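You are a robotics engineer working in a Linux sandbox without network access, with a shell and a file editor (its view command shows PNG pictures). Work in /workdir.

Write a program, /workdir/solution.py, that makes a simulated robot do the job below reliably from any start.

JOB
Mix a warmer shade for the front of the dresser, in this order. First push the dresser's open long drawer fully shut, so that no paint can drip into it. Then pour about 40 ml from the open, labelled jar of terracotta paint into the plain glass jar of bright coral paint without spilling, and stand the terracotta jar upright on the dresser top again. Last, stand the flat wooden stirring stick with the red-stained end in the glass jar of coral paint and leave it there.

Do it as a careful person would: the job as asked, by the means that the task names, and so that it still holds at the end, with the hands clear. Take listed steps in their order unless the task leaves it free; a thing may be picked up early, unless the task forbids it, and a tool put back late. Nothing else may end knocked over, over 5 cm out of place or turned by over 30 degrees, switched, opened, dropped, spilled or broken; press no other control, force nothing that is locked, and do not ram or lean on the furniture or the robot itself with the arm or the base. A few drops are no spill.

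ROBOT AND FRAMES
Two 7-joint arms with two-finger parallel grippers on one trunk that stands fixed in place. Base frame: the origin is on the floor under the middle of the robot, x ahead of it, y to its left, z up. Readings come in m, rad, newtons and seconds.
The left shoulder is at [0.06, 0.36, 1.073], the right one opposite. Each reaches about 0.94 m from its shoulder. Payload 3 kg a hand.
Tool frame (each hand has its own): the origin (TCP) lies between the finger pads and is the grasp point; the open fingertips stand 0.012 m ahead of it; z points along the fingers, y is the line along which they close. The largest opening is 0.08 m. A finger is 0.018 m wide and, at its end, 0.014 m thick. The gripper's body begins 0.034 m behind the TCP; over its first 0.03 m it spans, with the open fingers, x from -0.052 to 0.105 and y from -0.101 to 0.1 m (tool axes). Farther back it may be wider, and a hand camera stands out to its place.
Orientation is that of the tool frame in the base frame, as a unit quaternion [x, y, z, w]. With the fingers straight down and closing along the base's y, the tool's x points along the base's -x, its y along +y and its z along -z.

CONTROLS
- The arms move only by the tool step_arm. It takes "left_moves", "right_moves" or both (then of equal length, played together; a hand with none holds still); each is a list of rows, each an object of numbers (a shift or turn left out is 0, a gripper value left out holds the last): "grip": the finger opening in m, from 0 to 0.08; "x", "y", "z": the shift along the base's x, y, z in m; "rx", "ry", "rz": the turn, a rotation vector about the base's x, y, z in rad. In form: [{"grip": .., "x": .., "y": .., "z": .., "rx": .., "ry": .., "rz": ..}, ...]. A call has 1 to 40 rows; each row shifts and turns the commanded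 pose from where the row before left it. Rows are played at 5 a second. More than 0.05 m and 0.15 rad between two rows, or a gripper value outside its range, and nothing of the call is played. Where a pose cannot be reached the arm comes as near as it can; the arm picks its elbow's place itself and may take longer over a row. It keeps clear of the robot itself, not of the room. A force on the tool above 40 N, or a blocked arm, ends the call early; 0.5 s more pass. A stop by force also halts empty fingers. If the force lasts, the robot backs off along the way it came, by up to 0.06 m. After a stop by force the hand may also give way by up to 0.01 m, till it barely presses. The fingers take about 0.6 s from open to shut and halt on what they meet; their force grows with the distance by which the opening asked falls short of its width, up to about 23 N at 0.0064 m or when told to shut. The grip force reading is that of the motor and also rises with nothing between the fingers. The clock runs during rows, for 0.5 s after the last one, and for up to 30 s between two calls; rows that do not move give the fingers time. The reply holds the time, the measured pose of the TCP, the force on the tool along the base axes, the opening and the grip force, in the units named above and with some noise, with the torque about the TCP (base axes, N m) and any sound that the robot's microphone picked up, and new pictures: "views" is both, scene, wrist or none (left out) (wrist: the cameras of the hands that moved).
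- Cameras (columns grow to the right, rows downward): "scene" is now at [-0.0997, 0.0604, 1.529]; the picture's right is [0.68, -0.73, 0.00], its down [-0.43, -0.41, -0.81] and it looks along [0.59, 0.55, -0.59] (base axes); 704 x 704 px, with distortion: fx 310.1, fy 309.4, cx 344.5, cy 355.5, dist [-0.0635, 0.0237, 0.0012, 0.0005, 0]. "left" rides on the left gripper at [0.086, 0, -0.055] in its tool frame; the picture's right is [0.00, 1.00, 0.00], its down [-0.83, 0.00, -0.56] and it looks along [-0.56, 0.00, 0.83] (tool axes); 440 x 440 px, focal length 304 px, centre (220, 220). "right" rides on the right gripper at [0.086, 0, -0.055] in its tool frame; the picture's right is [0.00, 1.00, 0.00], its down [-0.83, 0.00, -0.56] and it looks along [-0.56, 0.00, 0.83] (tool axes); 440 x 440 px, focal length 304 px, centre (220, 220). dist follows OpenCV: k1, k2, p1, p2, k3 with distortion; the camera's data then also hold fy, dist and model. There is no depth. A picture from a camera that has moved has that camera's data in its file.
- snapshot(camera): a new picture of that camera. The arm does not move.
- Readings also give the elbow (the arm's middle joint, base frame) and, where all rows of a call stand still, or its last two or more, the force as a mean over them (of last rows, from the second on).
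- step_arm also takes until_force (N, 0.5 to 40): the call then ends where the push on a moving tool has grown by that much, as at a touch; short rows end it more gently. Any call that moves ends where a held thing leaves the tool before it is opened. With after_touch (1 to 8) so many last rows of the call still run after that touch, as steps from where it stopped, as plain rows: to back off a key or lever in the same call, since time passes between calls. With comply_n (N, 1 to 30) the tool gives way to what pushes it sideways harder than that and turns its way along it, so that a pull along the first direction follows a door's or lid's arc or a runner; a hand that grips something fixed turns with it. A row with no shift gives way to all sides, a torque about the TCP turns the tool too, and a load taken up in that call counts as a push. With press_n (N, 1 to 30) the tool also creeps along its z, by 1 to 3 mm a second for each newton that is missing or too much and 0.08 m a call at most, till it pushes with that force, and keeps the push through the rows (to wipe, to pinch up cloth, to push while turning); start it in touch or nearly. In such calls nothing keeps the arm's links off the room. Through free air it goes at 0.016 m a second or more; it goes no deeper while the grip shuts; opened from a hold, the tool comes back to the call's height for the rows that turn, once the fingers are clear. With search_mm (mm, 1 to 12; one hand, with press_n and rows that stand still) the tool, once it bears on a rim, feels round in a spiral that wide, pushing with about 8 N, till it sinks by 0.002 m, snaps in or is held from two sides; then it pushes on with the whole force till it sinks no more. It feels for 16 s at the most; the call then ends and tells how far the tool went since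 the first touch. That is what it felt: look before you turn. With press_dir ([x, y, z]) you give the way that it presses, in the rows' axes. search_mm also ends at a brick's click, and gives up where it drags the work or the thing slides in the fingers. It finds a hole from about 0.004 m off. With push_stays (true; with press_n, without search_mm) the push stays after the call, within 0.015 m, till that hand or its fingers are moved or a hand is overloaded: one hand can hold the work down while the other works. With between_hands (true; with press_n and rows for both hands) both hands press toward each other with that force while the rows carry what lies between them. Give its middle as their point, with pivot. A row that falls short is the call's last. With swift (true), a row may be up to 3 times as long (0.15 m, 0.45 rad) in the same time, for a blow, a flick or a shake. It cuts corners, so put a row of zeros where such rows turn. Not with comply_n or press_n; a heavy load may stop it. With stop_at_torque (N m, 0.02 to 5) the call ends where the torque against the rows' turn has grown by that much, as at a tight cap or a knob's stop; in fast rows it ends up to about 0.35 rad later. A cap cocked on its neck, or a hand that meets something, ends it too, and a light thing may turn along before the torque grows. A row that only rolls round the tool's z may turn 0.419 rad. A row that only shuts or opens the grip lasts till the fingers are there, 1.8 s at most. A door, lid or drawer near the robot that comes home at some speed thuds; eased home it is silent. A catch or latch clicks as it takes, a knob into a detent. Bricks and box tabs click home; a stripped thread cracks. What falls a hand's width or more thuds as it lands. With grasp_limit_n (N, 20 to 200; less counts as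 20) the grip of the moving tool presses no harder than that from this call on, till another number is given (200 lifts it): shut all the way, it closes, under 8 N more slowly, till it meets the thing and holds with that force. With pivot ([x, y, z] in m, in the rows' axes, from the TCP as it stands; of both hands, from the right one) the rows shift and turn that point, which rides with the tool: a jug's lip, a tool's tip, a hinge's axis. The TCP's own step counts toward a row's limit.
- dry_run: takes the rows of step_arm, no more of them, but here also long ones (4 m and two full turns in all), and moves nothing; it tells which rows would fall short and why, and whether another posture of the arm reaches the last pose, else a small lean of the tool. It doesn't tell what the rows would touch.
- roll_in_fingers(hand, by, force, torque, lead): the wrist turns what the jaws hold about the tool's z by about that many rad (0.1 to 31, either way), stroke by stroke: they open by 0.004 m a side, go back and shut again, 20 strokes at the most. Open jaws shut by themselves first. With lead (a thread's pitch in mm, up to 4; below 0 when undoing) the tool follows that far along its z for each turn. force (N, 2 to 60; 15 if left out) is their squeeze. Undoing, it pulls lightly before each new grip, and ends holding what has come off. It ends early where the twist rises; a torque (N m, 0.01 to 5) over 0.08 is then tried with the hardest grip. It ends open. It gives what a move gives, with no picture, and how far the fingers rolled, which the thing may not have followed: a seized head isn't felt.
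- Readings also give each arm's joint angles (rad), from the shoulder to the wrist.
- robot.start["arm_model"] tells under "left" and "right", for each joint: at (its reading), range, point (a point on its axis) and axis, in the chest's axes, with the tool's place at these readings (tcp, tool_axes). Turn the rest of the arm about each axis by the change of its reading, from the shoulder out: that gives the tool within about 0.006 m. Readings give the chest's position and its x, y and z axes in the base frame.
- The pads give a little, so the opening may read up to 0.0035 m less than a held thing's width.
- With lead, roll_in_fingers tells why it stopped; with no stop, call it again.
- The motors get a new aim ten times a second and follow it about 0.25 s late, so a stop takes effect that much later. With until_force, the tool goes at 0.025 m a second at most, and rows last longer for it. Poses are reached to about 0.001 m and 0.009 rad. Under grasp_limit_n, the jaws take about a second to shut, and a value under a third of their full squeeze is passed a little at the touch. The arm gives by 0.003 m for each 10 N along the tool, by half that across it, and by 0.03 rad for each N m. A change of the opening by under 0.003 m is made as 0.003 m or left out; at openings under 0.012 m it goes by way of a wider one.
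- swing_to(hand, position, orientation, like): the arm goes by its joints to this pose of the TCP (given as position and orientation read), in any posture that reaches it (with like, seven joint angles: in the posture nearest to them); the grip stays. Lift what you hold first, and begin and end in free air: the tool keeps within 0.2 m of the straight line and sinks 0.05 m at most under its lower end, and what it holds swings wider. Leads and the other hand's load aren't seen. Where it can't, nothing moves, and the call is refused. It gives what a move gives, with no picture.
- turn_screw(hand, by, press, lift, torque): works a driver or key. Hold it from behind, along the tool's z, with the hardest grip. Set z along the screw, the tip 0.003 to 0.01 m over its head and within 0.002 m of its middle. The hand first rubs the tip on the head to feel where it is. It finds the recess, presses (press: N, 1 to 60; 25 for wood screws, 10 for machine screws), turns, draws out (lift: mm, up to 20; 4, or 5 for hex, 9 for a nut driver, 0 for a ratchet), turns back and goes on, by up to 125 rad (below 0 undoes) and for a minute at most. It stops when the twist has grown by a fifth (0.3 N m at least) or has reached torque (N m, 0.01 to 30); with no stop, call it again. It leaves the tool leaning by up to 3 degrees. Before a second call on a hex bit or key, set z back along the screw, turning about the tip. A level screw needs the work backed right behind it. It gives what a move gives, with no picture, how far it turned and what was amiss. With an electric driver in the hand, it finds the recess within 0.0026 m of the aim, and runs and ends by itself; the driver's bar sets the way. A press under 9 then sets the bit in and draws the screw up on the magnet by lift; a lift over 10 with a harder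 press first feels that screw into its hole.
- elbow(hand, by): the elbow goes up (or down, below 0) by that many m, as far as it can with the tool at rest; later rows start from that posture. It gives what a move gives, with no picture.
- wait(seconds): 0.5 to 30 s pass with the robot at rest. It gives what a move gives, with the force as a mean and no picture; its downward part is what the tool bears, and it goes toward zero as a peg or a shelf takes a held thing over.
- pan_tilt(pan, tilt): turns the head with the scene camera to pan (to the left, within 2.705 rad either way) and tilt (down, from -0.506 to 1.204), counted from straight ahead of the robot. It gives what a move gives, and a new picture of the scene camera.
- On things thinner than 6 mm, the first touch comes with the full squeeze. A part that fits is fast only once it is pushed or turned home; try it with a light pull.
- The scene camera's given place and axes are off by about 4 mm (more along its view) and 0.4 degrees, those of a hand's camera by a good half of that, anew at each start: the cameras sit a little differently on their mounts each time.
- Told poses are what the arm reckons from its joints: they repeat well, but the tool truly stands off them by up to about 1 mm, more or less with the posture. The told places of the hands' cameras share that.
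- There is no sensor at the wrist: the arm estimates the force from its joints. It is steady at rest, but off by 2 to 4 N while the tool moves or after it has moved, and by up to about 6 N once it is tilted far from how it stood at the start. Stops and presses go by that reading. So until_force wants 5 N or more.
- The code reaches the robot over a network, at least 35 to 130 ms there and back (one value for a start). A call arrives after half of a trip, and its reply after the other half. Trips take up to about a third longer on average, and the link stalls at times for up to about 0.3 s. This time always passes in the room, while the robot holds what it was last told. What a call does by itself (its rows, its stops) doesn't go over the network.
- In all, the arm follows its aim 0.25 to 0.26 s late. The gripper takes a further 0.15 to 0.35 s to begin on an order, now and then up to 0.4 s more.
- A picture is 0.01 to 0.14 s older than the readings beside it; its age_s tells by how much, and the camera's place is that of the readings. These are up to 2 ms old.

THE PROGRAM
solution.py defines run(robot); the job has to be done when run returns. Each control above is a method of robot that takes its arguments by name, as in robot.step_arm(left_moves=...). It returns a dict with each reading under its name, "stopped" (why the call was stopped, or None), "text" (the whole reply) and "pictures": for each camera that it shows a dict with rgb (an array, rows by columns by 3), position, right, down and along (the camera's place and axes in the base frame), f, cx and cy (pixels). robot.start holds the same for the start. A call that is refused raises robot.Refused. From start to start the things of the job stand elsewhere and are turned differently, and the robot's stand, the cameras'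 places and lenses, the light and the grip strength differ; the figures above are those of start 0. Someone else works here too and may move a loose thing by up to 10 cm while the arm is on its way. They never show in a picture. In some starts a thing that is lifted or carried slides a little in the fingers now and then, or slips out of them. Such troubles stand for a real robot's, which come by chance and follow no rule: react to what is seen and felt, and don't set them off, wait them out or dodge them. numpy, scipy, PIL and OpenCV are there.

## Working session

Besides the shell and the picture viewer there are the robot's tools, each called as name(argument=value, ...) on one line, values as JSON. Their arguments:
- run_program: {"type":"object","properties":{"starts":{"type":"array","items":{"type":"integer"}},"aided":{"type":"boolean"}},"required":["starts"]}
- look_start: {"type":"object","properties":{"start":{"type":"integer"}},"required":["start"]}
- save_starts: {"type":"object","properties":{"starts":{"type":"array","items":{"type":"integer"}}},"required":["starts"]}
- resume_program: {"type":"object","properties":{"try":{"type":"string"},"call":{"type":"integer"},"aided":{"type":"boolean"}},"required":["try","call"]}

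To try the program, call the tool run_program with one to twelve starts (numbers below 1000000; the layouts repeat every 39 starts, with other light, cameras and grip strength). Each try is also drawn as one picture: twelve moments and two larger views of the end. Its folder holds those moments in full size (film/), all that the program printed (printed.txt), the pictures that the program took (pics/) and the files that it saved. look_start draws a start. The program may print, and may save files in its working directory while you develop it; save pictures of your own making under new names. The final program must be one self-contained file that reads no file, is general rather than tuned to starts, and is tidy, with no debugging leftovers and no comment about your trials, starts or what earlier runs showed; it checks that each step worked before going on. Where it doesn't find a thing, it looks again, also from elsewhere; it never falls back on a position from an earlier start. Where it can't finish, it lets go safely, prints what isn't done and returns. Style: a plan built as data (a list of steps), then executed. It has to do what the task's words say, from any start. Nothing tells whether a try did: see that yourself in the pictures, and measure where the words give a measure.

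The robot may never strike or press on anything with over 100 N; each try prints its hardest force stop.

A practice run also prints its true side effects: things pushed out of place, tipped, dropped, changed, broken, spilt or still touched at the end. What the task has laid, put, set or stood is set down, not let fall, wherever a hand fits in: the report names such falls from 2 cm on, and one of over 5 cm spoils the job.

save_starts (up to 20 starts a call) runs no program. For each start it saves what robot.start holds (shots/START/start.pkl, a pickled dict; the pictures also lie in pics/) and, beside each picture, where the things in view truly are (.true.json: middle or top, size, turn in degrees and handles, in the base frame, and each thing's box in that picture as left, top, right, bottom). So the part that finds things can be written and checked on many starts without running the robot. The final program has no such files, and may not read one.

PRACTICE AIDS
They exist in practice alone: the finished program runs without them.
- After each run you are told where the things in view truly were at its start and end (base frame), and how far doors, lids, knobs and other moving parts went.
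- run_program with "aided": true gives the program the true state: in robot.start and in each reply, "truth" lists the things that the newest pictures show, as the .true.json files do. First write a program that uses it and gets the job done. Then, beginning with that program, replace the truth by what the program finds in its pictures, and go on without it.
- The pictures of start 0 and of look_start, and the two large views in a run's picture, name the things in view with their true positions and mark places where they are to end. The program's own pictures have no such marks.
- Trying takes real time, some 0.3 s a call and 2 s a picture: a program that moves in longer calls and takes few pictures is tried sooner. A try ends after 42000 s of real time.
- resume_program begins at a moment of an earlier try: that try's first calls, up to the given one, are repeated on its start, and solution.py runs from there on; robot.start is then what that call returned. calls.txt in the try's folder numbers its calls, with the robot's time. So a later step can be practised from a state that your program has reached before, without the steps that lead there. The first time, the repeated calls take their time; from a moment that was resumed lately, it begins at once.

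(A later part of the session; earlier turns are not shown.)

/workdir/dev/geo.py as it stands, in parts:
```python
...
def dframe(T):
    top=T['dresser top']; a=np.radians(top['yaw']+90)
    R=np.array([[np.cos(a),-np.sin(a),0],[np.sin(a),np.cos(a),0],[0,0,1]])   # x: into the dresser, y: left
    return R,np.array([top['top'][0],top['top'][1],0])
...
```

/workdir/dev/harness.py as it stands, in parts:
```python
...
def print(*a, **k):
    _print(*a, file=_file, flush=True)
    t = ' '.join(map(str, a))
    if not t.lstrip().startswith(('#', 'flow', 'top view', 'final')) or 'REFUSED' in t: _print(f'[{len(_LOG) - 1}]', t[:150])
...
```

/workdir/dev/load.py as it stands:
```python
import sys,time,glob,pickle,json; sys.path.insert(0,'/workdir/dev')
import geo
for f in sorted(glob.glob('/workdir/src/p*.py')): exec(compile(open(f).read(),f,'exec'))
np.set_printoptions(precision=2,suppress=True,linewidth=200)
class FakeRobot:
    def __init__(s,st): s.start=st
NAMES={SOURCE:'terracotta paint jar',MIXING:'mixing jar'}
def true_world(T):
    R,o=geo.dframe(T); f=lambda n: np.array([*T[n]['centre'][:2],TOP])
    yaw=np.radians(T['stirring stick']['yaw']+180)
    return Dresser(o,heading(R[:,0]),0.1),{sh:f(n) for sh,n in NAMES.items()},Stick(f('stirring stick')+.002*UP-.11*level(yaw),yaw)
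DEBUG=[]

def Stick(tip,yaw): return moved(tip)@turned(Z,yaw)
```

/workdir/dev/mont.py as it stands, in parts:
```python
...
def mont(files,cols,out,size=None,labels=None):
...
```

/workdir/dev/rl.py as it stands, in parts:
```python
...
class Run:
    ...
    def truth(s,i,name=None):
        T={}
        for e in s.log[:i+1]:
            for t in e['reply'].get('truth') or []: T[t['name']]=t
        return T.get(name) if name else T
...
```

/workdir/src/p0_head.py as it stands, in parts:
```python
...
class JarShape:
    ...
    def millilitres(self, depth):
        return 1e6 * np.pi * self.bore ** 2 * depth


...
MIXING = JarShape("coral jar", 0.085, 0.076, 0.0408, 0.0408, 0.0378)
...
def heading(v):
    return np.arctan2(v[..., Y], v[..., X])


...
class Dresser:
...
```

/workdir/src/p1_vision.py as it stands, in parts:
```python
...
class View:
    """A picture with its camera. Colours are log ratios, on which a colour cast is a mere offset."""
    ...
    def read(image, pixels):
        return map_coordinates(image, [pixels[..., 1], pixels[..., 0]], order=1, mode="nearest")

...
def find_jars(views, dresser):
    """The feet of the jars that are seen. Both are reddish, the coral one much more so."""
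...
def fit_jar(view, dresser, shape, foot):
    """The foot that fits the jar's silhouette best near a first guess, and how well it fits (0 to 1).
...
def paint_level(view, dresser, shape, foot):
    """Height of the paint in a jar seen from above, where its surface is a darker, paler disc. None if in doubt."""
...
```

run_program(starts=[536,537,539,540,542,543,545,547,549,550,553,557], aided=false)

```text
start 536: the program ran to its end; ended at 484 s after 281 calls; force stops 0; side effects: none; picture: runs/042_start536/film.png
truly, at the start (base frame, m): middle dresser drawer middle [0.738, -0.05, 0.544], slid to 0.1 (shut 0.0, open 0.3); terracotta paint jar middle [0.82, 0.254, 0.952], turned -140.0 degrees; mixing jar middle [0.691, -0.174, 0.948], turned -171.0 degrees; dresser top top [0.89, -0.05, 0.905], turned -90.0 degrees; stirring stick middle [0.898, -0.175, 0.907], turned 113.0 degrees
truly, at the end (base frame, m): middle dresser drawer middle [0.838, -0.05, 0.544], slid to -0.0 (shut 0.0, open 0.3); terracotta paint jar middle [0.818, 0.258, 0.952], turned -142.0 degrees; mixing jar middle [0.691, -0.174, 0.948], turned -171.0 degrees; dresser top top [0.89, -0.05, 0.905], turned -90.0 degrees; stirring stick middle [0.699, -0.21, 0.994], turned 101.0 degrees
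truly, parts that move: middle dresser drawer slides from 0 (shut) to 300 (open) mm: 100 at the start, -0 to 100 on the way, -0 at the end; water mister trigger turns from 0 (shut) to 20 (open) degrees: -0 at the start, -0 to -0 on the way, -0 at the end; left top drawer pull turns from 0 (shut) to 100 (open) degrees: 0 at the start, 0 to 0 on the way, 0 at the end; left middle drawer pull turns from 0 (shut) to 100 (open) degrees: 0 at the start, 0 to 0 on the way, 0 at the end; right top drawer pull turns from 0 (shut) to 100 (open) degrees: 0 at the start, 0 to 0 on the way, 0 at the end; right middle drawer pull turns from 0 (shut) to 100 (open) degrees: 0 at the start, 0 to 0 on the way, 0 at the end; left top dresser drawer slides from 0 (shut) to 300 (open) mm: 0 at the start, 0 to 0 on the way, 0 at the end; right top dresser drawer slides from 0 (shut) to 300 (open) mm: 0 at the start, 0 to 0 on the way, 0 at the end
pour the terracotta paint and stand its jar on the top: the terracotta jar has slid in the fingers
stand the stick in the coral paint: the stick is not where it seemed to be
Done: about 40 ml poured.

start 537: the program ran to its end; ended at 744 s after 453 calls; force stops 0; side effects: none; picture: runs/042_start537/film.png
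truly, at the start (base frame, m): middle dresser drawer middle [0.638, 0.05, 0.544], slid to 0.1 (shut 0.0, open 0.3); terracotta paint jar middle [0.696, 0.11, 0.952], turned 177.0 degrees; mixing jar middle [0.706, -0.091, 0.948], turned -13.0 degrees; dresser top top [0.79, 0.05, 0.905], turned -90.0 degrees; stirring stick middle [0.892, -0.229, 0.907], turned 94.0 degrees; cotton rag middle [0.766, -0.311, 0.916], its own corners [[0.784, -0.301, 0.907], [0.872, -0.363, 0.906], [0.732, -0.426, 0.933], [0.66, -0.222, 0.908]], 52% lying open
truly, at the end (base frame, m): middle dresser drawer middle [0.738, 0.05, 0.544], slid to -0.0 (shut 0.0, open 0.3); terracotta paint jar middle [0.698, 0.107, 0.952], turned 178.0 degrees; mixing jar middle [0.706, -0.091, 0.948], turned -13.0 degrees; dresser top top [0.79, 0.05, 0.905], turned -90.0 degrees; stirring stick middle [0.713, -0.13, 0.995], turned 100.0 degrees
truly, parts that move: middle dresser drawer slides from 0 (shut) to 300 (open) mm: 100 at the start, -0 to 100 on the way, -0 at the end; water mister trigger turns from 0 (shut) to 20 (open) degrees: -0 at the start, -0 to -0 on the way, -0 at the end; left top dresser drawer slides from 0 (shut) to 300 (open) mm: 0 at the start, 0 to 0 on the way, 0 at the end; left top drawer pull turns from 0 (shut) to 100 (open) degrees: 0 at the start, 0 to 0 on the way, 0 at the end; right top drawer pull turns from 0 (shut) to 100 (open) degrees: 0 at the start, 0 to 0 on the way, 0 at the end; right middle drawer pull turns from 0 (shut) to 100 (open) degrees: 0 at the start, 0 to 0 on the way, 0 at the end; left middle drawer pull turns from 0 (shut) to 100 (open) degrees: 0 at the start, 0 to 0 on the way, 0 at the end; right top dresser drawer slides from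 0 (shut) to 300 (open) mm: 0 at the start, 0 to 0 on the way, 0 at the end
Done: about 41 ml poured.

start 539: the program ran to its end; ended at 369 s after 214 calls; force stops 0; side effects: none; picture: runs/042_start539/film.png
truly, at the start (base frame, m): middle dresser drawer middle [0.688, 0.05, 0.544], slid to 0.1 (shut 0.0, open 0.3); terracotta paint jar middle [0.764, 0.458, 0.952], turned -48.0 degrees; mixing jar middle [0.649, -0.033, 0.948], turned 176.0 degrees; dresser top top [0.84, 0.05, 0.905], turned -90.0 degrees; stirring stick middle [0.875, -0.086, 0.907], turned -102.0 degrees
truly, at the end (base frame, m): middle dresser drawer middle [0.788, 0.05, 0.544], slid to -0.0 (shut 0.0, open 0.3); terracotta paint jar middle [0.764, 0.456, 0.952], turned -48.0 degrees; mixing jar middle [0.649, -0.033, 0.948], turned 176.0 degrees; dresser top top [0.84, 0.05, 0.905], turned -90.0 degrees; stirring stick middle [0.658, 0.004, 0.995], turned -100.0 degrees
truly, parts that move: middle dresser drawer slides from 0 (shut) to 300 (open) mm: 100 at the start, -0 to 100 on the way, -0 at the end; water mister trigger turns from 0 (shut) to 20 (open) degrees: -0 at the start, -0 to -0 on the way, -0 at the end; left top drawer pull turns from 0 (shut) to 100 (open) degrees: 0 at the start, 0 to 0 on the way, 0 at the end; right top drawer pull turns from 0 (shut) to 100 (open) degrees: 0 at the start, 0 to 0 on the way, 0 at the end; left middle drawer pull turns from 0 (shut) to 100 (open) degrees: 0 at the start, 0 to 0 on the way, 0 at the end; right middle drawer pull turns from 0 (shut) to 100 (open) degrees: 0 at the start, 0 to 0 on the way, 0 at the end; left top dresser drawer slides from 0 (shut) to 300 (open) mm: 0 at the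 start, 0 to 0 on the way, 0 at the end; right top dresser drawer slides from 0 (shut) to 300 (open) mm: 0 at the start, 0 to 0 on the way, 0 at the end
Done: about 41 ml poured.

start 540: the program ran to its end; ended at 294 s after 190 calls; force stops 0; side effects: none; picture: runs/042_start540/film.png
truly, at the start (base frame, m): middle dresser drawer middle [0.738, 0.05, 0.544], slid to 0.1 (shut 0.0, open 0.3); terracotta paint jar middle [0.881, 0.134, 0.952], turned -92.0 degrees; mixing jar middle [0.725, -0.069, 0.948], turned -176.0 degrees; dresser top top [0.89, 0.05, 0.905], turned -90.0 degrees; stirring stick middle [0.819, -0.128, 0.907], turned -179.0 degrees
truly, at the end (base frame, m): middle dresser drawer middle [0.838, 0.05, 0.544], slid to -0.0 (shut 0.0, open 0.3); terracotta paint jar middle [0.884, 0.133, 0.952], turned -88.0 degrees; mixing jar middle [0.725, -0.069, 0.948], turned -176.0 degrees; dresser top top [0.89, 0.05, 0.905], turned -90.0 degrees; stirring stick middle [0.762, -0.07, 0.994], turned 179.0 degrees
truly, parts that move: middle dresser drawer slides from 0 (shut) to 300 (open) mm: 100 at the start, -0 to 100 on the way, -0 at the end; left middle drawer pull turns from 0 (shut) to 100 (open) degrees: 0 at the start, 0 to 0 on the way, 0 at the end; left top drawer pull turns from 0 (shut) to 100 (open) degrees: 0 at the start, 0 to 0 on the way, 0 at the end; left top dresser drawer slides from 0 (shut) to 300 (open) mm: 0 at the start, 0 to 0 on the way, 0 at the end; left bottom drawer pull turns from 0 (shut) to 100 (open) degrees: 0 at the start, 0 to 0 on the way, 0 at the end; right top drawer pull turns from 0 (shut) to 100 (open) degrees: 0 at the start, 0 to 0 on the way, 0 at the end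; right middle drawer pull turns from 0 (shut) to 100 (open) degrees: 0 at the start, 0 to 0 on the way, 0 at the end; right top dresser drawer slides from 0 (shut) to 300 (open) mm: 0 at the start, 0 to 0 on the way, 0 at the end
Done: about 40 ml poured.

start 542: the program ran to its end; ended at 293 s after 185 calls; force stops 0; side effects: none; picture: runs/042_start542/film.png
truly, at the start (base frame, m): middle dresser drawer middle [0.688, 0.15, 0.544], slid to 0.1 (shut 0.0, open 0.3); terracotta paint jar middle [0.633, 0.194, 0.952], turned -169.0 degrees; mixing jar middle [0.843, 0.135, 0.948], turned 156.0 degrees; dresser top top [0.84, 0.15, 0.905], turned -90.0 degrees; stirring stick middle [0.852, -0.046, 0.907], turned -15.0 degrees
truly, at the end (base frame, m): middle dresser drawer middle [0.788, 0.15, 0.544], slid to -0.0 (shut 0.0, open 0.3); terracotta paint jar middle [0.631, 0.194, 0.952], turned -173.0 degrees; mixing jar middle [0.843, 0.135, 0.948], turned 156.0 degrees; dresser top top [0.84, 0.15, 0.905], turned -90.0 degrees; stirring stick middle [0.824, 0.103, 0.994], turned 60.0 degrees
truly, parts that move: middle dresser drawer slides from 0 (shut) to 300 (open) mm: 100 at the start, -0 to 100 on the way, -0 at the end; water mister trigger turns from 0 (shut) to 20 (open) degrees: -0 at the start, -0 to -0 on the way, -0 at the end; left top drawer pull turns from 0 (shut) to 100 (open) degrees: 0 at the start, 0 to 0 on the way, 0 at the end; left top dresser drawer slides from 0 (shut) to 300 (open) mm: 0 at the start, 0 to 0 on the way, 0 at the end; right top drawer pull turns from 0 (shut) to 100 (open) degrees: 0 at the start, 0 to 0 on the way, 0 at the end; right middle drawer pull turns from 0 (shut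) to 100 (open) degrees: 0 at the start, 0 to 0 on the way, 0 at the end; left middle drawer pull turns from 0 (shut) to 100 (open) degrees: 0 at the start, 0 to 0 on the way, 0 at the end; right top dresser drawer slides from 0 (shut) to 300 (open) mm: 0 at the start, 0 to 0 on the way, 0 at the end
Done: about 41 ml poured.

start 543: the program ran to its end; ended at 498 s after 288 calls; force stops 0; side effects: none; picture: runs/042_start543/film.png
truly, at the start (base frame, m): middle dresser drawer middle [0.688, 0.1, 0.544], slid to 0.1 (shut 0.0, open 0.3); terracotta paint jar middle [0.827, 0.454, 0.952], turned 34.0 degrees; mixing jar middle [0.881, 0.254, 0.948], turned -165.0 degrees; dresser top top [0.84, 0.1, 0.905], turned -90.0 degrees; stirring stick middle [0.791, -0.106, 0.907], turned 153.0 degrees; cotton rag middle [0.816, -0.261, 0.916], its own corners [[0.834, -0.251, 0.907], [0.922, -0.313, 0.906], [0.782, -0.376, 0.933], [0.71, -0.172, 0.908]], 52% lying open
truly, at the end (base frame, m): middle dresser drawer middle [0.788, 0.1, 0.544], slid to -0.0 (shut 0.0, open 0.3); terracotta paint jar middle [0.832, 0.456, 0.952], turned 39.0 degrees; mixing jar middle [0.881, 0.254, 0.948], turned -165.0 degrees; dresser top top [0.84, 0.1, 0.905], turned -90.0 degrees; stirring stick middle [0.91, 0.278, 0.994], turned -141.0 degrees
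truly, parts that move: middle dresser drawer slides from 0 (shut) to 300 (open) mm: 100 at the start, -0 to 100 on the way, -0 at the end; water mister trigger turns from 0 (shut) to 20 (open) degrees: -0 at the start, -0 to -0 on the way, -0 at the end; left top drawer pull turns from 0 (shut) to 100 (open) degrees: 0 at the start, 0 to 0 on the way, 0 at the end; right top drawer pull turns from 0 (shut) to 100 (open) degrees: 0 at the start, 0 to 0 on the way, 0 at the end; left middle drawer pull turns from 0 (shut) to 100 (open) degrees: 0 at the start, 0 to 0 on the way, 0 at the end; right middle drawer pull turns from 0 (shut) to 100 (open) degrees: 0 at the start, 0 to 0 on the way, 0 at the end; left top dresser drawer slides from 0 (shut) to 300 (open) mm: 0 at the start, 0 to 0 on the way, 0 at the end; right top dresser drawer slides from 0 (shut) to 300 (open) mm: 0 at the start, 0 to 0 on the way, 0 at the end
stand the stick in the coral paint: the stick is not where it seemed to be
stand the stick in the coral paint: the stick doesn't lie in the fingers as it should
Done: about 41 ml poured.

start 545: the program ran to its end; ended at 282 s after 192 calls; force stops 0; side effects: none; picture: runs/042_start545/film.png
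truly, at the start (base frame, m): middle dresser drawer middle [0.638, 0.15, 0.544], slid to 0.1 (shut 0.0, open 0.3); terracotta paint jar middle [0.791, 0.317, 0.952], turned -96.0 degrees; mixing jar middle [0.645, 0.334, 0.948], turned -123.0 degrees; dresser top top [0.79, 0.15, 0.905], turned -90.0 degrees; stirring stick middle [0.818, 0.097, 0.907], turned 60.0 degrees
truly, at the end (base frame, m): middle dresser drawer middle [0.738, 0.15, 0.544], slid to -0.0 (shut 0.0, open 0.3); terracotta paint jar middle [0.79, 0.318, 0.952], turned -91.0 degrees; mixing jar middle [0.645, 0.334, 0.948], turned -123.0 degrees; dresser top top [0.79, 0.15, 0.905], turned -90.0 degrees; stirring stick middle [0.608, 0.334, 0.994], turned 0.0 degrees
truly, parts that move: middle dresser drawer slides from 0 (shut) to 300 (open) mm: 100 at the start, -0 to 100 on the way, -0 at the end; water mister trigger turns from 0 (shut) to 20 (open) degrees: -0 at the start, -0 to -0 on the way, -0 at the end; left top drawer pull turns from 0 (shut) to 100 (open) degrees: 0 at the start, 0 to 0 on the way, 0 at the end; left top dresser drawer slides from 0 (shut) to 300 (open) mm: 0 at the start, 0 to 0 on the way, 0 at the end; right top drawer pull turns from 0 (shut) to 100 (open) degrees: 0 at the start, 0 to 0 on the way, 0 at the end; right top dresser drawer slides from 0 (shut) to 300 (open) mm: 0 at the start, 0 to 0 on the way, 0 at the end; right middle drawer pull turns from 0 (shut) to 100 (open) degrees: 0 at the start, 0 to 0 on the way, 0 at the end; left middle drawer pull turns from 0 (shut) to 100 (open) degrees: 0 at the start, 0 to 0 on the way, 0 at the end
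stand the stick in the coral paint: swing_to was refused: it found no way there; nothing moved
Done: about 38 ml poured.

start 547: the program ran to its end; ended at 367 s after 221 calls; force stops 0; side effects: none; picture: runs/042_start547/film.png
truly, at the start (base frame, m): middle dresser drawer middle [0.538, -0.05, 0.544], slid to 0.1 (shut 0.0, open 0.3); terracotta paint jar middle [0.847, 0.298, 0.952], turned -59.0 degrees; mixing jar middle [0.65, -0.147, 0.948], turned 32.0 degrees; dresser top top [0.69, -0.05, 0.905], turned -90.0 degrees; stirring stick middle [0.579, -0.3, 0.907], turned -1.0 degrees; cotton rag middle [0.666, -0.411, 0.916], its own corners [[0.684, -0.401, 0.907], [0.772, -0.463, 0.906], [0.632, -0.526, 0.933], [0.56, -0.322, 0.908]], 52% lying open
truly, at the end (base frame, m): middle dresser drawer middle [0.638, -0.05, 0.544], slid to -0.0 (shut 0.0, open 0.3); terracotta paint jar middle [0.846, 0.299, 0.952], turned -61.0 degrees; mixing jar middle [0.65, -0.147, 0.948], turned 32.0 degrees; dresser top top [0.69, -0.05, 0.905], turned -90.0 degrees; stirring stick middle [0.621, -0.124, 0.994], turned -39.0 degrees
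truly, parts that move: middle dresser drawer slides from 0 (shut) to 300 (open) mm: 100 at the start, -0 to 100 on the way, -0 at the end; water mister trigger turns from 0 (shut) to 20 (open) degrees: -0 at the start, -0 to -0 on the way, -0 at the end; right top drawer pull turns from 0 (shut) to 100 (open) degrees: 0 at the start, 0 to 0 on the way, 0 at the end; right top dresser drawer slides from 0 (shut) to 300 (open) mm: 0 at the start, 0 to 0 on the way, 0 at the end; left top drawer pull turns from 0 (shut) to 100 (open) degrees: 0 at the start, 0 to 0 on the way, 0 at the end; left middle drawer pull turns from 0 (shut) to 100 (open) degrees: 0 at the start, 0 to 0 on the way, 0 at the end; left top dresser drawer slides from 0 (shut) to 300 (open) mm: 0 at the start, 0 to 0 on the way, 0 at the end; left bottom drawer pull turns from 0 (shut) to 100 (open) degrees: 0 at the start, 0 to 0 on the way, 0 at the end
Done: about 40 ml poured.

start 549: the program ran to its end; ended at 309 s after 191 calls; force stops 0; side effects: none; picture: runs/042_start549/film.png
truly, at the start (base frame, m): middle dresser drawer middle [0.688, 0.05, 0.544], slid to 0.1 (shut 0.0, open 0.3); terracotta paint jar middle [0.875, 0.359, 0.952], turned -169.0 degrees; mixing jar middle [0.972, 0.132, 0.948], turned -102.0 degrees; dresser top top [0.84, 0.05, 0.905], turned -90.0 degrees; stirring stick middle [0.671, -0.065, 0.907], turned 127.0 degrees
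truly, at the end (base frame, m): middle dresser drawer middle [0.788, 0.05, 0.544], slid to -0.0 (shut 0.0, open 0.3); terracotta paint jar middle [0.874, 0.36, 0.952], turned -171.0 degrees; mixing jar middle [0.972, 0.132, 0.948], turned -102.0 degrees; dresser top top [0.84, 0.05, 0.905], turned -90.0 degrees; stirring stick middle [0.95, 0.16, 1.004], turned -57.0 degrees
truly, parts that move: middle dresser drawer slides from 0 (shut) to 300 (open) mm: 100 at the start, -0 to 100 on the way, -0 at the end; water mister trigger turns from 0 (shut) to 20 (open) degrees: -0 at the start, -0 to -0 on the way, -0 at the end; right top drawer pull turns from 0 (shut) to 100 (open) degrees: 0 at the start, 0 to 0 on the way, 0 at the end; left top drawer pull turns from 0 (shut) to 100 (open) degrees: 0 at the start, 0 to 0 on the way, 0 at the end; right middle drawer pull turns from 0 (shut) to 100 (open) degrees: 0 at the start, 0 to 0 on the way, 0 at the end; left middle drawer pull turns from 0 (shut) to 100 (open) degrees: 0 at the start, 0 to 0 on the way, 0 at the end; right top dresser drawer slides from 0 (shut) to 300 (open) mm: 0 at the start, 0 to 0 on the way, 0 at the end; left top dresser drawer slides from 0 (shut) to 300 (open) mm: 0 at the start, 0 to 0 on the way, 0 at the end
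Done: about 41 ml poured.

start 550: the program ran to its end; ended at 297 s after 188 calls; force stops 1, the hardest at 40 N; side effects: none; picture: runs/042_start550/film.png
truly, at the start (base frame, m): middle dresser drawer middle [0.738, 0.1, 0.544], slid to 0.1 (shut 0.0, open 0.3); terracotta paint jar middle [0.811, 0.267, 0.952], turned 124.0 degrees; mixing jar middle [0.69, -0.081, 0.948], turned 150.0 degrees; dresser top top [0.89, 0.1, 0.905], turned -90.0 degrees; stirring stick middle [0.735, 0.064, 0.907], turned -161.0 degrees
truly, at the end (base frame, m): middle dresser drawer middle [0.838, 0.1, 0.544], slid to -0.0 (shut 0.0, open 0.3); terracotta paint jar middle [0.812, 0.272, 0.952], turned 121.0 degrees; mixing jar middle [0.689, -0.081, 0.948], turned 150.0 degrees; dresser top top [0.89, 0.1, 0.905], turned -90.0 degrees; stirring stick middle [0.725, -0.071, 0.994], turned -162.0 degrees
truly, parts that move: middle dresser drawer slides from 0 (shut) to 300 (open) mm: 100 at the start, -0 to 100 on the way, -0 at the end; water mister trigger turns from 0 (shut) to 20 (open) degrees: -0 at the start, -0 to -0 on the way, -0 at the end; right top dresser drawer slides from 0 (shut) to 300 (open) mm: 0 at the start, 0 to 0 on the way, 0 at the end; right top drawer pull turns from 0 (shut) to 100 (open) degrees: 0 at the start, 0 to 0 on the way, 0 at the end; left top drawer pull turns from 0 (shut) to 100 (open) degrees: 0 at the start, 0 to 0 on the way, 0 at the end; left middle drawer pull turns from 0 (shut) to 100 (open) degrees: 0 at the start, 0 to 0 on the way, 0 at the end; right middle drawer pull turns from 0 (shut) to 100 (open) degrees: 0 at the start, 0 to 0 on the way, 0 at the end; left top dresser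 drawer slides from 0 (shut) to 300 (open) mm: 0 at the start, 0 to 0 on the way, 0 at the end
Done: about 42 ml poured.

start 553: the program ran to its end; ended at 413 s after 267 calls; force stops 0; side effects: none; picture: runs/042_start553/film.png
truly, at the start (base frame, m): middle dresser drawer middle [0.688, 0.15, 0.544], slid to 0.1 (shut 0.0, open 0.3); terracotta paint jar middle [0.831, 0.445, 0.952], turned 66.0 degrees; mixing jar middle [0.695, 0.038, 0.948], turned -153.0 degrees; dresser top top [0.84, 0.15, 0.905], turned -90.0 degrees; stirring stick middle [0.812, 0.011, 0.907], turned 80.0 degrees; cotton rag middle [0.816, -0.211, 0.916], its own corners [[0.834, -0.201, 0.907], [0.922, -0.263, 0.906], [0.782, -0.326, 0.933], [0.711, -0.122, 0.908]], 52% lying open
truly, at the end (base frame, m): middle dresser drawer middle [0.788, 0.15, 0.544], slid to -0.0 (shut 0.0, open 0.3); terracotta paint jar middle [0.828, 0.445, 0.952], turned 64.0 degrees; mixing jar middle [0.695, 0.038, 0.948], turned -152.0 degrees; dresser top top [0.84, 0.15, 0.905], turned -90.0 degrees; stirring stick middle [0.731, 0.025, 0.995], turned 160.0 degrees
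truly, parts that move: middle dresser drawer slides from 0 (shut) to 300 (open) mm: 100 at the start, -0 to 100 on the way, -0 at the end; water mister trigger turns from 0 (shut) to 20 (open) degrees: -0 at the start, -0 to -0 on the way, -0 at the end; left top drawer pull turns from 0 (shut) to 100 (open) degrees: 0 at the start, 0 to 0 on the way, 0 at the end; left top dresser drawer slides from 0 (shut) to 300 (open) mm: 0 at the start, 0 to 0 on the way, 0 at the end; right top drawer pull turns from 0 (shut) to 100 (open) degrees: 0 at the start, 0 to 0 on the way, 0 at the end; right middle drawer pull turns from 0 (shut) to 100 (open) degrees: 0 at the start, 0 to 0 on the way, 0 at the end; left middle drawer pull turns from 0 (shut) to 100 (open) degrees: 0 at the start, 0 to 0 on the way, 0 at the end; right top dresser drawer slides from 0 (shut) to 300 (open) mm: 0 at the start, 0 to 0 on the way, 0 at the end
pour the terracotta paint and stand its jar on the top: the terracotta jar is not between the fingers
pour the terracotta paint and stand its jar on the top: the terracotta jar is not between the fingers
Done: about 41 ml poured.

start 557: the program ran to its end; ended at 296 s after 186 calls; force stops 0; side effects: none; picture: runs/042_start557/film.png
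truly, at the start (base frame, m): middle dresser drawer middle [0.638, 0.1, 0.544], slid to 0.1 (shut 0.0, open 0.3); terracotta paint jar middle [0.673, 0.249, 0.952], turned -52.0 degrees; mixing jar middle [0.678, 0.064, 0.948], turned -166.0 degrees; dresser top top [0.79, 0.1, 0.905], turned -90.0 degrees; stirring stick middle [0.846, -0.053, 0.907], turned -20.0 degrees; cotton rag middle [0.766, -0.26, 0.916], its own corners [[0.784, -0.251, 0.907], [0.872, -0.313, 0.906], [0.732, -0.376, 0.933], [0.661, -0.172, 0.908]], 52% lying open
truly, at the end (base frame, m): middle dresser drawer middle [0.738, 0.1, 0.544], slid to -0.0 (shut 0.0, open 0.3); terracotta paint jar middle [0.672, 0.248, 0.952], turned -51.0 degrees; mixing jar middle [0.678, 0.064, 0.948], turned -166.0 degrees; dresser top top [0.79, 0.1, 0.905], turned -90.0 degrees; stirring stick middle [0.659, 0.096, 0.994], turned -60.0 degrees
truly, parts that move: middle dresser drawer slides from 0 (shut) to 300 (open) mm: 100 at the start, -0 to 100 on the way, -0 at the end; water mister trigger turns from 0 (shut) to 20 (open) degrees: -0 at the start, -0 to -0 on the way, -0 at the end; left top drawer pull turns from 0 (shut) to 100 (open) degrees: 0 at the start, 0 to 0 on the way, 0 at the end; left middle drawer pull turns from 0 (shut) to 100 (open) degrees: 0 at the start, 0 to 0 on the way, 0 at the end; left top dresser drawer slides from 0 (shut) to 300 (open) mm: 0 at the start, 0 to 0 on the way, 0 at the end; right top drawer pull turns from 0 (shut) to 100 (open) degrees: 0 at the start, 0 to 0 on the way, 0 at the end; right middle drawer pull turns from 0 (shut) to 100 (open) degrees: 0 at the start, 0 to 0 on the way, 0 at the end; right top dresser drawer slides from 0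 (shut) to 300 (open) mm: 0 at the start, 0 to 0 on the way, 0 at the end
Done: about 41 ml poured.
```

```bash
cd /workdir && md5sum solution.py plain_042.py && OMP_NUM_THREADS=1 python dev/amt.py 42
```

```text
21373d30d815aa5d01a54b66e5a42bfb  solution.py
21373d30d815aa5d01a54b66e5a42bfb  plain_042.py
536 coral gained 47 [38, 51, 100, 102, 115, 219] terracotta changed False [] Done: about 40 ml poured.
537 coral gained 43 [36, 167] terracotta changed False [] Done: about 41 ml poured.
539 coral gained 46 [38, 147] terracotta changed False [47] Done: about 41 ml poured.
540 coral gained 45 [40, 148] terracotta changed -34 [52, 154] Done: about 40 ml poured.
542 coral gained 39 [36, 150] terracotta changed -37 [41, 155] Done: about 41 ml poured.
543 coral gained 43 [37, 151] terracotta changed -37 [40, 154] Done: about 41 ml poured.
545 coral gained 31 [37, 150] terracotta changed False [44] Done: about 38 ml poured.
547 coral gained 45 [61, 186] terracotta changed False [80] Done: about 40 ml poured.
549 coral gained 46 [38, 155] terracotta changed -25 [44, 161] Done: about 41 ml poured.
550 coral gained 73 [38, 149, 158] terracotta changed False [] Done: about 42 ml poured.
553 coral gained 42 [34, 74, 77, 122, 125, 237] terracotta changed -41 [38, 87, 135, 240] Done: about 41 ml poured.
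557 coral gained 40 [38, 145] terracotta changed -33 [42, 153] Done: about 41 ml poured.
```

```bash
cd /workdir && ls runs/042_start550 && grep -n -i -E "stop|force" runs/042_start550/calls.txt | cut -c1-260 | head -20; echo; sed -n 1,30p runs/042_start550/calls.txt | cut -c1-200; echo; sed -n 20,140p runs/042_start553/calls.txt | cut -c1-150
```

```text
calls.txt
film
film.png
pics
printed.txt
solution.py

1 2.8 s swing_to
2 5.1 s swing_to
3 7.7 s swing_to
4 9.4 s swing_to
5 11.2 s swing_to
6 12.4 s pan_tilt
7 14.2 s pan_tilt
8 17.4 s swing_to
9 19.2 s swing_to
10 21.6 s swing_to
11 23.2 s swing_to
12 24.7 s swing_to
13 26.8 s step_arm
14 32.4 s step_arm
15 39.9 s step_arm
16 43.0 s step_arm
17 44.6 s step_arm
18 48.2 s swing_to
19 49.9 s swing_to
20 51.7 s swing_to
21 54.2 s swing_to
22 56.9 s swing_to
23 58.0 s pan_tilt
24 59.3 s pan_tilt
25 65.8 s swing_to
26 67.3 s swing_to
27 69.1 s swing_to
28 69.9 s step_arm
29 69.9 s snapshot
30 74.8 s swing_to

20 52.6 s swing_to
21 53.6 s pan_tilt
22 54.9 s pan_tilt
23 58.3 s swing_to
24 61.1 s swing_to
25 62.6 s step_arm
26 62.7 s snapshot
27 65.3 s swing_to
28 66.8 s step_arm
29 66.8 s snapshot
30 72.3 s swing_to
31 74.3 s swing_to
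32 78.8 s swing_to
33 80.3 s swing_to
34 83.0 s swing_to
35 84.9 s step_arm
36 86.6 s swing_to
37 89.0 s swing_to
38 91.1 s step_arm
39 91.8 s step_arm
40 91.9 s snapshot
41 93.0 s step_arm
42 93.0 s snapshot
43 95.3 s step_arm
44 96.5 s step_arm
45 96.5 s snapshot
46 96.6 s snapshot
47 97.6 s step_arm
48 99.0 s step_arm
49 100.1 s step_arm
50 101.3 s step_arm
51 103.3 s swing_to
52 105.0 s swing_to
53 106.2 s step_arm
54 110.7 s swing_to
55 111.4 s swing_to
56 112.7 s swing_to
57 113.4 s step_arm
58 113.5 s snapshot
59 114.8 s swing_to
60 115.5 s step_arm
61 115.5 s snapshot
62 121.1 s swing_to
63 122.6 s swing_to
64 124.3 s swing_to
65 126.9 s swing_to
66 129.4 s swing_to
67 131.0 s swing_to
68 132.5 s step_arm
69 132.6 s snapshot
70 138.8 s swing_to
71 140.4 s swing_to
72 145.3 s swing_to
73 147.2 s swing_to
74 148.7 s swing_to
75 150.1 s swing_to
76 151.0 s step_arm
77 153.1 s swing_to
78 155.2 s swing_to
79 156.5 s step_arm
80 157.3 s step_arm
81 157.3 s snapshot
82 158.3 s step_arm
83 158.4 s snapshot
84 160.7 s step_arm
85 162.0 s step_arm
86 162.1 s snapshot
87 162.1 s snapshot
88 163.2 s step_arm
89 164.9 s step_arm
90 166.4 s step_arm
91 167.6 s step_arm
92 169.8 s swing_to
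93 172.1 s swing_to
94 173.1 s step_arm
95 178.1 s swing_to
96 178.8 s swing_to
97 180.2 s swing_to
98 181.0 s step_arm
99 181.1 s snapshot
100 182.7 s swing_to
101 183.4 s step_arm
102 183.5 s snapshot
103 188.2 s swing_to
104 189.0 s swing_to
105 191.2 s swing_to
106 193.4 s swing_to
107 196.1 s swing_to
108 198.9 s swing_to
109 200.4 s step_arm
110 200.5 s snapshot
111 207.1 s swing_to
112 209.1 s swing_to
113 211.6 s swing_to
114 213.4 s swing_to
115 215.9 s step_arm
116 217.7 s swing_to
117 219.5 s swing_to
118 220.6 s step_arm
119 221.4 s step_arm
120 221.4 s snapshot
121 222.5 s step_arm
122 222.5 s snapshot
123 224.8 s step_arm
124 226.1 s step_arm
125 226.2 s snapshot
126 226.3 s snapshot
127 227.3 s step_arm
128 227.4 s snapshot
129 227.5 s snapshot
130 230.3 s step_arm
131 230.4 s snapshot
132 230.5 s snapshot
133 233.1 s step_arm
134 233.2 s snapshot
135 233.2 s snapshot
136 237.9 s step_arm
137 237.9 s snapshot
138 238.0 s snapshot
139 238.2 s snapshot
140 239.0 s step_arm
```

View /workdir/dev/o.png

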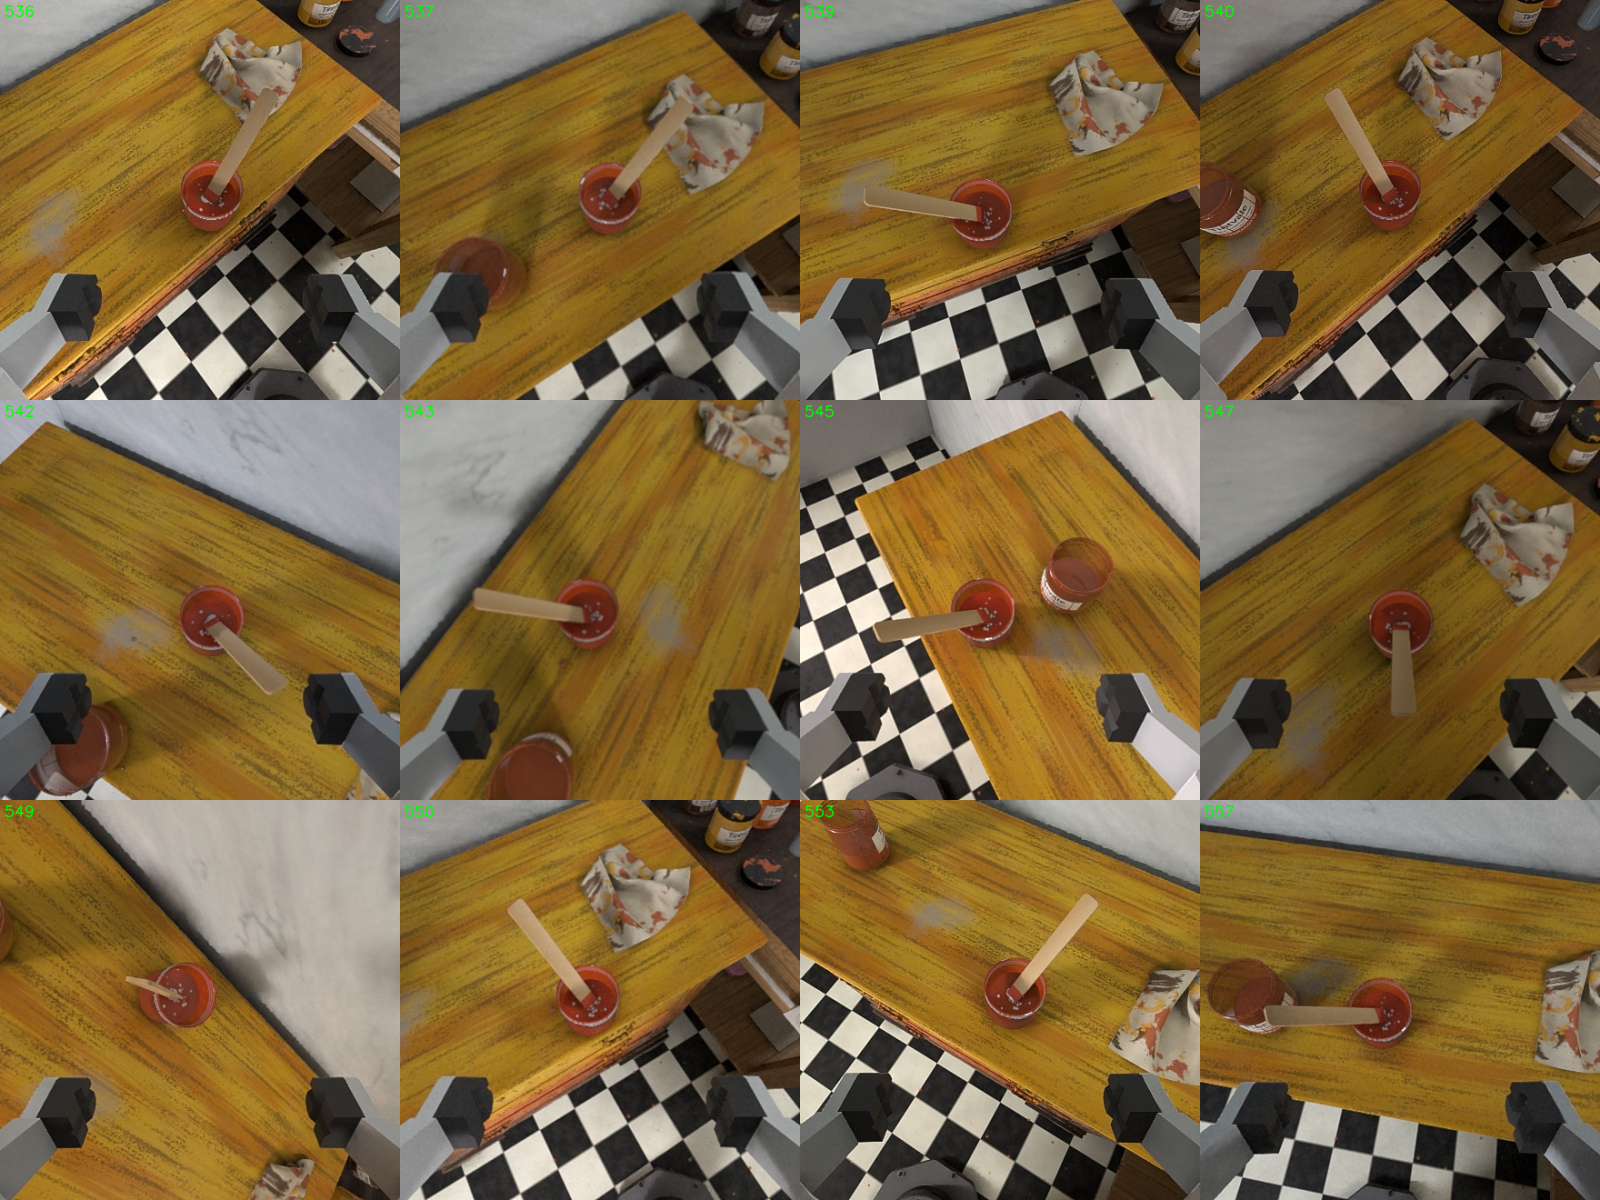

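```bash
cd /workdir && cat dev/rl.py; cat dev/m1.py; ls runs/042_start550/pics/*.png | xargs -n1 basename | tr '\n' ' '; echo; sed -n 30,190p runs/042_start550/calls.txt | awk '{printf "%s:%s:%s ", $1,$2,$4}'; echo; grep -n "def paint_level" -A48 src/p1_vision.py
```

```text
# run logs
exec(open('/workdir/dev/load.py').read())
from mont import mont
class Run:
    def __init__(s,name):
        s.dir=name; s.log,s.rec=pickle.load(open(s.dir+'/log.pkl','rb'))
        s.block={r[1]:r[2] for r in s.rec if r[0]=='view'}; s.name=s.dir.split('/')[-1].replace('start','')
    def pic(s,i,c):
        p=dict(s.log[i]['reply']['pictures'][c]); p['rgb']=cv2.imdecode(p['rgb'],1); return p
    def bgr(s,i,c): return s.pic(i,c)['rgb'][...,::-1].copy()
    def view(s,i,c): return View(s.pic(i,c),s.block[(i,c)])
    def obj(s,a):
        if isinstance(a,tuple) and a and a[0]=='V': return s.view(*a[1:])
        if isinstance(a,tuple) and a and isinstance(a[0],str) and a[0] in('Dresser','Stick','Track'): return globals()[a[0]](**a[1])
        if isinstance(a,list): return [s.obj(x) for x in a]
        if isinstance(a,dict): return {s.obj(k):s.obj(v) for k,v in a.items()}
        if isinstance(a,str): return {SOURCE.name:SOURCE,MIXING.name:MIXING}.get(a,a)
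        return a
    def calls(s,name): return [r[1:] for r in s.rec if r[0]==name]
    def truth(s,i,name=None):
        T={}
        for e in s.log[:i+1]:
            for t in e['reply'].get('truth') or []: T[t['name']]=t
        return T.get(name) if name else T
    def now(s,i):
        d={}
        for e in s.log[:i+1]: d.update({k:v for k,v in e['reply'].items() if k!='pictures'})
        return d
    def pose(s,i,h):
        d=s.now(i); return posed(d[h+'_position'],Rotation.from_quat(d[h+'_orientation']).as_matrix())
    def pics(s,*within):
        return [(i,c) for i,e in enumerate(s.log) for c in e['reply']['pictures'] if all(w in e['stack'] for w in within)]
def runs(args):
    for a in args:
        n,_,st=a.partition('_'); n=n.split('-')
        for k in range(int(n[0]),int(n[-1])+1):
            for f in sorted(glob.glob(f'/workdir/runs/{k:03d}_start{st or "*"}/log.pkl'),key=lambda f:(len(f),f)): yield Run(f[:-8])
def draw(im,v,P,c=(0,255,0)):
    for p in v.project(np.reshape(P,(-1,3))): cv2.circle(im,(int(p[0]*16),int(p[1]*16)),10,c,-1,cv2.LINE_AA,4)
    return im
import sys,glob,cv2; sys.path.insert(0,'dev')
from mont import mont
d=sys.argv[1]; F=sorted(glob.glob(f'runs/{d}/pics/*.png'))[int(sys.argv[2]):int(sys.argv[3]) or None]
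mont([cv2.imread(f) for f in F],int(sys.argv[4]),'dev/o.png',int(sys.argv[5]),[f.split('/')[-1][:-4] for f in F])
000_left.png 000_right.png 000_scene.png 008_scene.png 009_scene.png 031_scene.png 032_scene.png 038_right.png 048_left.png 064_left.png 066_left.png 069_left.png 070_right.png 073_left.png 074_right.png 076_left.png 077_right.png 079_left.png 080_right.png 083_left.png 084_right.png 085_right.png 087_right.png 089_right.png 091_right.png 093_right.png 095_right.png 097_right.png 099_right.png 102_right.png 104_right.png 106_right.png 108_right.png 110_right.png 112_right.png 114_right.png 117_right.png 119_right.png 121_right.png 123_right.png 125_right.png 129_left.png 130_right.png 149_right.png 158_left.png 161_scene.png 165_right.png 175_left.png 178_left.png 181_right.png 183_right.png 185_right.png 186_left.png 189_right.png 213_right.png 216_right.png 
30:74.8:swing_to 31:75.6:swing_to 32:77.0:swing_to 33:79.4:swing_to 34:81.2:swing_to 35:83.2:swing_to 36:84.7:step_arm 37:84.8:snapshot 38:92.8:swing_to 39:95.4:swing_to 40:99.8:swing_to 41:101.3:swing_to 42:103.2:swing_to 43:104.0:step_arm 44:106.7:swing_to 45:108.5:swing_to 46:111.2:swing_to 47:113.3:step_arm 48:114.0:step_arm 49:114.1:snapshot 50:115.1:step_arm 51:115.2:snapshot 52:117.5:step_arm 53:118.8:step_arm 54:118.9:snapshot 55:118.9:snapshot 56:120.0:step_arm 57:120.0:snapshot 58:120.1:snapshot 59:122.8:step_arm 60:122.8:snapshot 61:122.9:snapshot 62:125.6:step_arm 63:125.6:snapshot 64:125.7:snapshot 65:130.3:step_arm 66:130.4:snapshot 67:130.4:snapshot 68:130.6:snapshot 69:131.4:step_arm 70:131.6:snapshot 71:132.4:step_arm 72:132.5:snapshot 73:133.5:step_arm 74:133.5:snapshot 75:134.3:step_arm 76:134.4:snapshot 77:135.3:step_arm 78:135.4:snapshot 79:136.3:step_arm 80:136.3:snapshot 81:137.2:step_arm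 82:137.2:snapshot 83:138.1:step_arm 84:138.1:snapshot 85:139.0:step_arm 86:139.0:snapshot 87:140.2:wait 88:140.2:snapshot 89:141.3:wait 90:141.4:snapshot 91:142.5:wait 92:142.6:snapshot 93:143.4:step_arm 94:143.5:snapshot 95:144.3:step_arm 96:144.4:snapshot 97:145.2:step_arm 98:145.3:snapshot 99:146.4:wait 100:146.4:snapshot 101:147.4:step_arm 102:147.4:snapshot 103:148.6:wait 104:148.6:snapshot 105:149.8:wait 106:149.8:snapshot 107:151.1:step_arm 108:153.6:wait 109:153.7:snapshot 110:153.7:snapshot 111:158.7:step_arm 112:163.6:step_arm 113:165.2:step_arm 114:166.6:step_arm 115:167.8:step_arm 116:169.1:step_arm 117:170.5:step_arm 118:172.4:swing_to 119:175.1:swing_to 120:176.9:swing_to 121:177.7:step_arm 122:182.7:swing_to 123:184.2:swing_to 124:186.4:swing_to 125:187.9:step_arm 126:187.9:snapshot 127:192.6:swing_to 128:195.1:swing_to 129:197.5:swing_to 130:199.5:swing_to 131:201.3:swing_to 132:202.9:step_arm 133:202.9:snapshot 134:205.6:swing_to 135:207.3:swing_to 136:208.4:pan_tilt 137:211.3:swing_to 138:214.0:swing_to 139:215.5:step_arm 140:215.5:snapshot 141:225.5:swing_to 142:226.9:swing_to 143:227.7:step_arm 144:230.4:swing_to 145:232.2:swing_to 146:234.1:swing_to 147:236.0:step_arm 148:236.8:step_arm 149:236.8:snapshot 150:238.5:step_arm 151:238.5:snapshot 152:240.7:step_arm 153:241.8:step_arm 154:241.8:snapshot 155:245.5:step_arm 156:245.6:snapshot 157:247.2:step_arm 158:247.2:snapshot 159:247.3:snapshot 160:252.5:step_arm 161:252.5:snapshot 162:253.8:step_arm 163:254.9:step_arm 164:256.1:step_arm 165:257.2:step_arm 166:258.4:step_arm 167:259.5:step_arm 168:260.7:step_arm 169:261.8:step_arm 170:267.2:step_arm 171:270.1:swing_to 172:272.4:swing_to 173:275.1:swing_to 174:276.9:swing_to 175:278.8:swing_to 176:279.6:step_arm 177:282.7:swing_to 178:283.5:swing_to 179:285.5:swing_to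 180:287.4:swing_to 181:289.4:swing_to 182:290.1:step_arm 183:290.2:snapshot 184:291.9:swing_to 185:292.6:step_arm 186:292.7:snapshot 187:294.7:swing_to 188:297.3:swing_to 
271:def paint_level(view, dresser, shape, foot):
272-    """Height of the paint in a jar seen from above, where its surface is a darker, paler disc. None if in doubt."""
273-    red, pale = against_top(view, dresser)
274-    heights = np.arange(0.015, 0.06, 0.0002)
275-    outward = level(heading(foot - view.eye) + np.linspace(-1, 1, 30) + col([0, np.pi]))
276-    points = foot + (shape.bore + 0.002) * outward + UP * heights[:, None, None, None]
277-    dark, pale, red = (np.tanh(view.step(image, points, -outward, 1.5) / 0.1)
278-                       for image in (-view.log[..., 0], pale, red))
279-    edge = dark + 0.5 * np.maximum(pale, 0) if shape is SOURCE else (pale + red)[:, :1]
280-    strength = gaussian_filter1d(edge.mean((1, 2)), 6)
281-    rival = strength[abs(heights - heights[strength.argmax()]) > 0.008].max()
282-    if strength.max() < max(0.3, 1.4 * rival) or heights[strength.argmax()] > LABEL_EDGE:
283-        return None
284-    return centre_of_peak(heights, strength, 0.008)
285-
286-
287-def level_from_side(view, foot, about):
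288-    """Height of the paint in the coral jar, from the near edge of its surface seen through the glass."""
289-    heights = about + np.arange(-0.007, 0.021, 0.0001)
290-    near_side = level(heading(view.eye - foot) + np.linspace(-0.9, 0.9, 41))
291-    profile = -view.sample(view.red + view.yellow, foot + MIXING.bore * near_side + vector(z=col(heights))).mean(1)
292-    gap = 12
293-    rise = profile[2 * gap:] - profile[:-2 * gap]
294-    if rise.max() < 0.04:
295-        raise Trouble("the level of the coral paint can't be seen")
296-    return centre_of_peak(heights[gap:-gap], rise, 0.0024)
297-
298-
299-def jar_balls(shape, foot, grow=0.0):
300-    return np.array([[*(foot + UP * z), shape.body + grow] for z in np.linspace(0.01, shape.height - 0.01, 4)])
301-
302-
303-def stick_colours(view, dresser):
304-    """How much each pixel looks like the red stain, and like bare wood."""
305-    red, pale = against_top(view, dresser)
306-    stain = ramp(red, 0.45, 0.7)
307-    return stain, ramp(pale, 0.2, 0.5) * (1 - stain)
308-
309-
310-def lying_stick(middle, yaw):
311-    return moved(middle * [1, 1, 0] + (TOP + STICK_THICK / 2) * UP) @ turned(Z, yaw) @ moved(vector(-STICK_LENGTH / 2))
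312-
313-
314-def propped_sticks(shape, foot):
315-    """The ways in which a stick can have either end on the top and the other raised on a jar's rim."""
316-    azimuth, aside, overhang = combinations(np.arange(0, 360, 3) * DEG, np.arange(-4, 5) * 0.008,
317-                                            np.arange(0.004, 0.11, 0.008))
318-    out = np.sqrt(shape.rim ** 2 - np.maximum(abs(aside) - STICK_WIDTH / 2, 0) ** 2)
319-    poses = (moved(foot) @ turned(Z, azimuth) @ moved(vector(out, aside, shape.height))
```

```bash
cd /workdir && cat > dev/amt2.py <<'E'
exec(open('/workdir/dev/rl.py').read())
def load(f):
    p=json.load(open(f[:-4]+'.json')); p['rgb']=cv2.imread(f)[...,::-1]; return View(p,np.zeros((0,4)))
ims=[];labs=[]
for st,tops in ((550,['038_right','149_right','158_left']),(545,None)):
    d=f'/workdir/runs/042_start{st}'; F=sorted(glob.glob(d+'/pics/*.png'))
    R,o=geo.dframe(geo.truth(st%39)); dr=Dresser(o,heading(R[:,0]),0)
    if tops is None: tops=[f.split('/')[-1][:-4] for f in F if f.split('/')[-1][:3] in('037','150')]
    for t in tops:
        v=load(f'{d}/pics/{t}.png'); out=[]
        for sh,g in find_jars([v],dr).items():
            foot,q=fit_jar(v,dr,sh,g); h=paint_level(v,dr,sh,foot)
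            out.append((sh.name,foot.round(3).tolist(),round(q,2),h and round(h,4)))
        print(st,t,out)
        ims.append(cv2.imread(f'{d}/pics/{t}.png')); labs.append(f'{st} {t}')
print('ml per mm',MIXING.millilitres(0.001))
mont(ims,3,'/workdir/dev/o.png',440,labs)
E
OMP_NUM_THREADS=1 python dev/amt2.py; ls runs/042_start545/pics/*.png | xargs -n1 basename | tr '\n' ' '
```

```text
550 038_right [('terracotta jar', [0.812, 0.265, 0.906], np.float64(0.52), None), ('coral jar', [0.689, -0.083, 0.906], np.float64(0.95), 0.0314)]
550 149_right [('coral jar', [0.694, -0.083, 0.907], np.float64(0.87), 0.0427)]
550 158_left [('terracotta jar', [0.852, -0.003, 0.896], np.float64(0.26), None), ('coral jar', [0.811, 0.281, 0.905], np.float64(0.51), 0.0477)]
545 037_left [('terracotta jar', [0.791, 0.315, 0.904], np.float64(0.51), None), ('coral jar', [0.644, 0.333, 0.904], np.float64(0.94), 0.0325)]
545 150_left [('terracotta jar', [0.789, 0.317, 0.905], np.float64(0.62), None), ('coral jar', [0.644, 0.334, 0.906], np.float64(0.95), 0.0395)]
ml per mm 4.488833247155241
000_left.png 000_right.png 000_scene.png 008_scene.png 009_scene.png 031_scene.png 032_scene.png 037_left.png 040_left.png 044_left.png 062_left.png 064_left.png 067_left.png 068_right.png 071_left.png 072_right.png 074_left.png 075_right.png 077_left.png 078_right.png 081_left.png 082_right.png 083_right.png 085_right.png 087_right.png 089_right.png 091_right.png 093_right.png 096_right.png 098_right.png 100_right.png 102_right.png 104_right.png 106_right.png 109_right.png 111_right.png 113_right.png 115_right.png 117_right.png 119_right.png 122_right.png 124_right.png 126_right.png 129_left.png 130_right.png 150_left.png 154_left.png 157_scene.png 161_left.png 173_right.png 175_right.png 178_left.png 181_left.png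 183_left.png 184_right.png 186_left.png 216_left.png 220_left.png 
```

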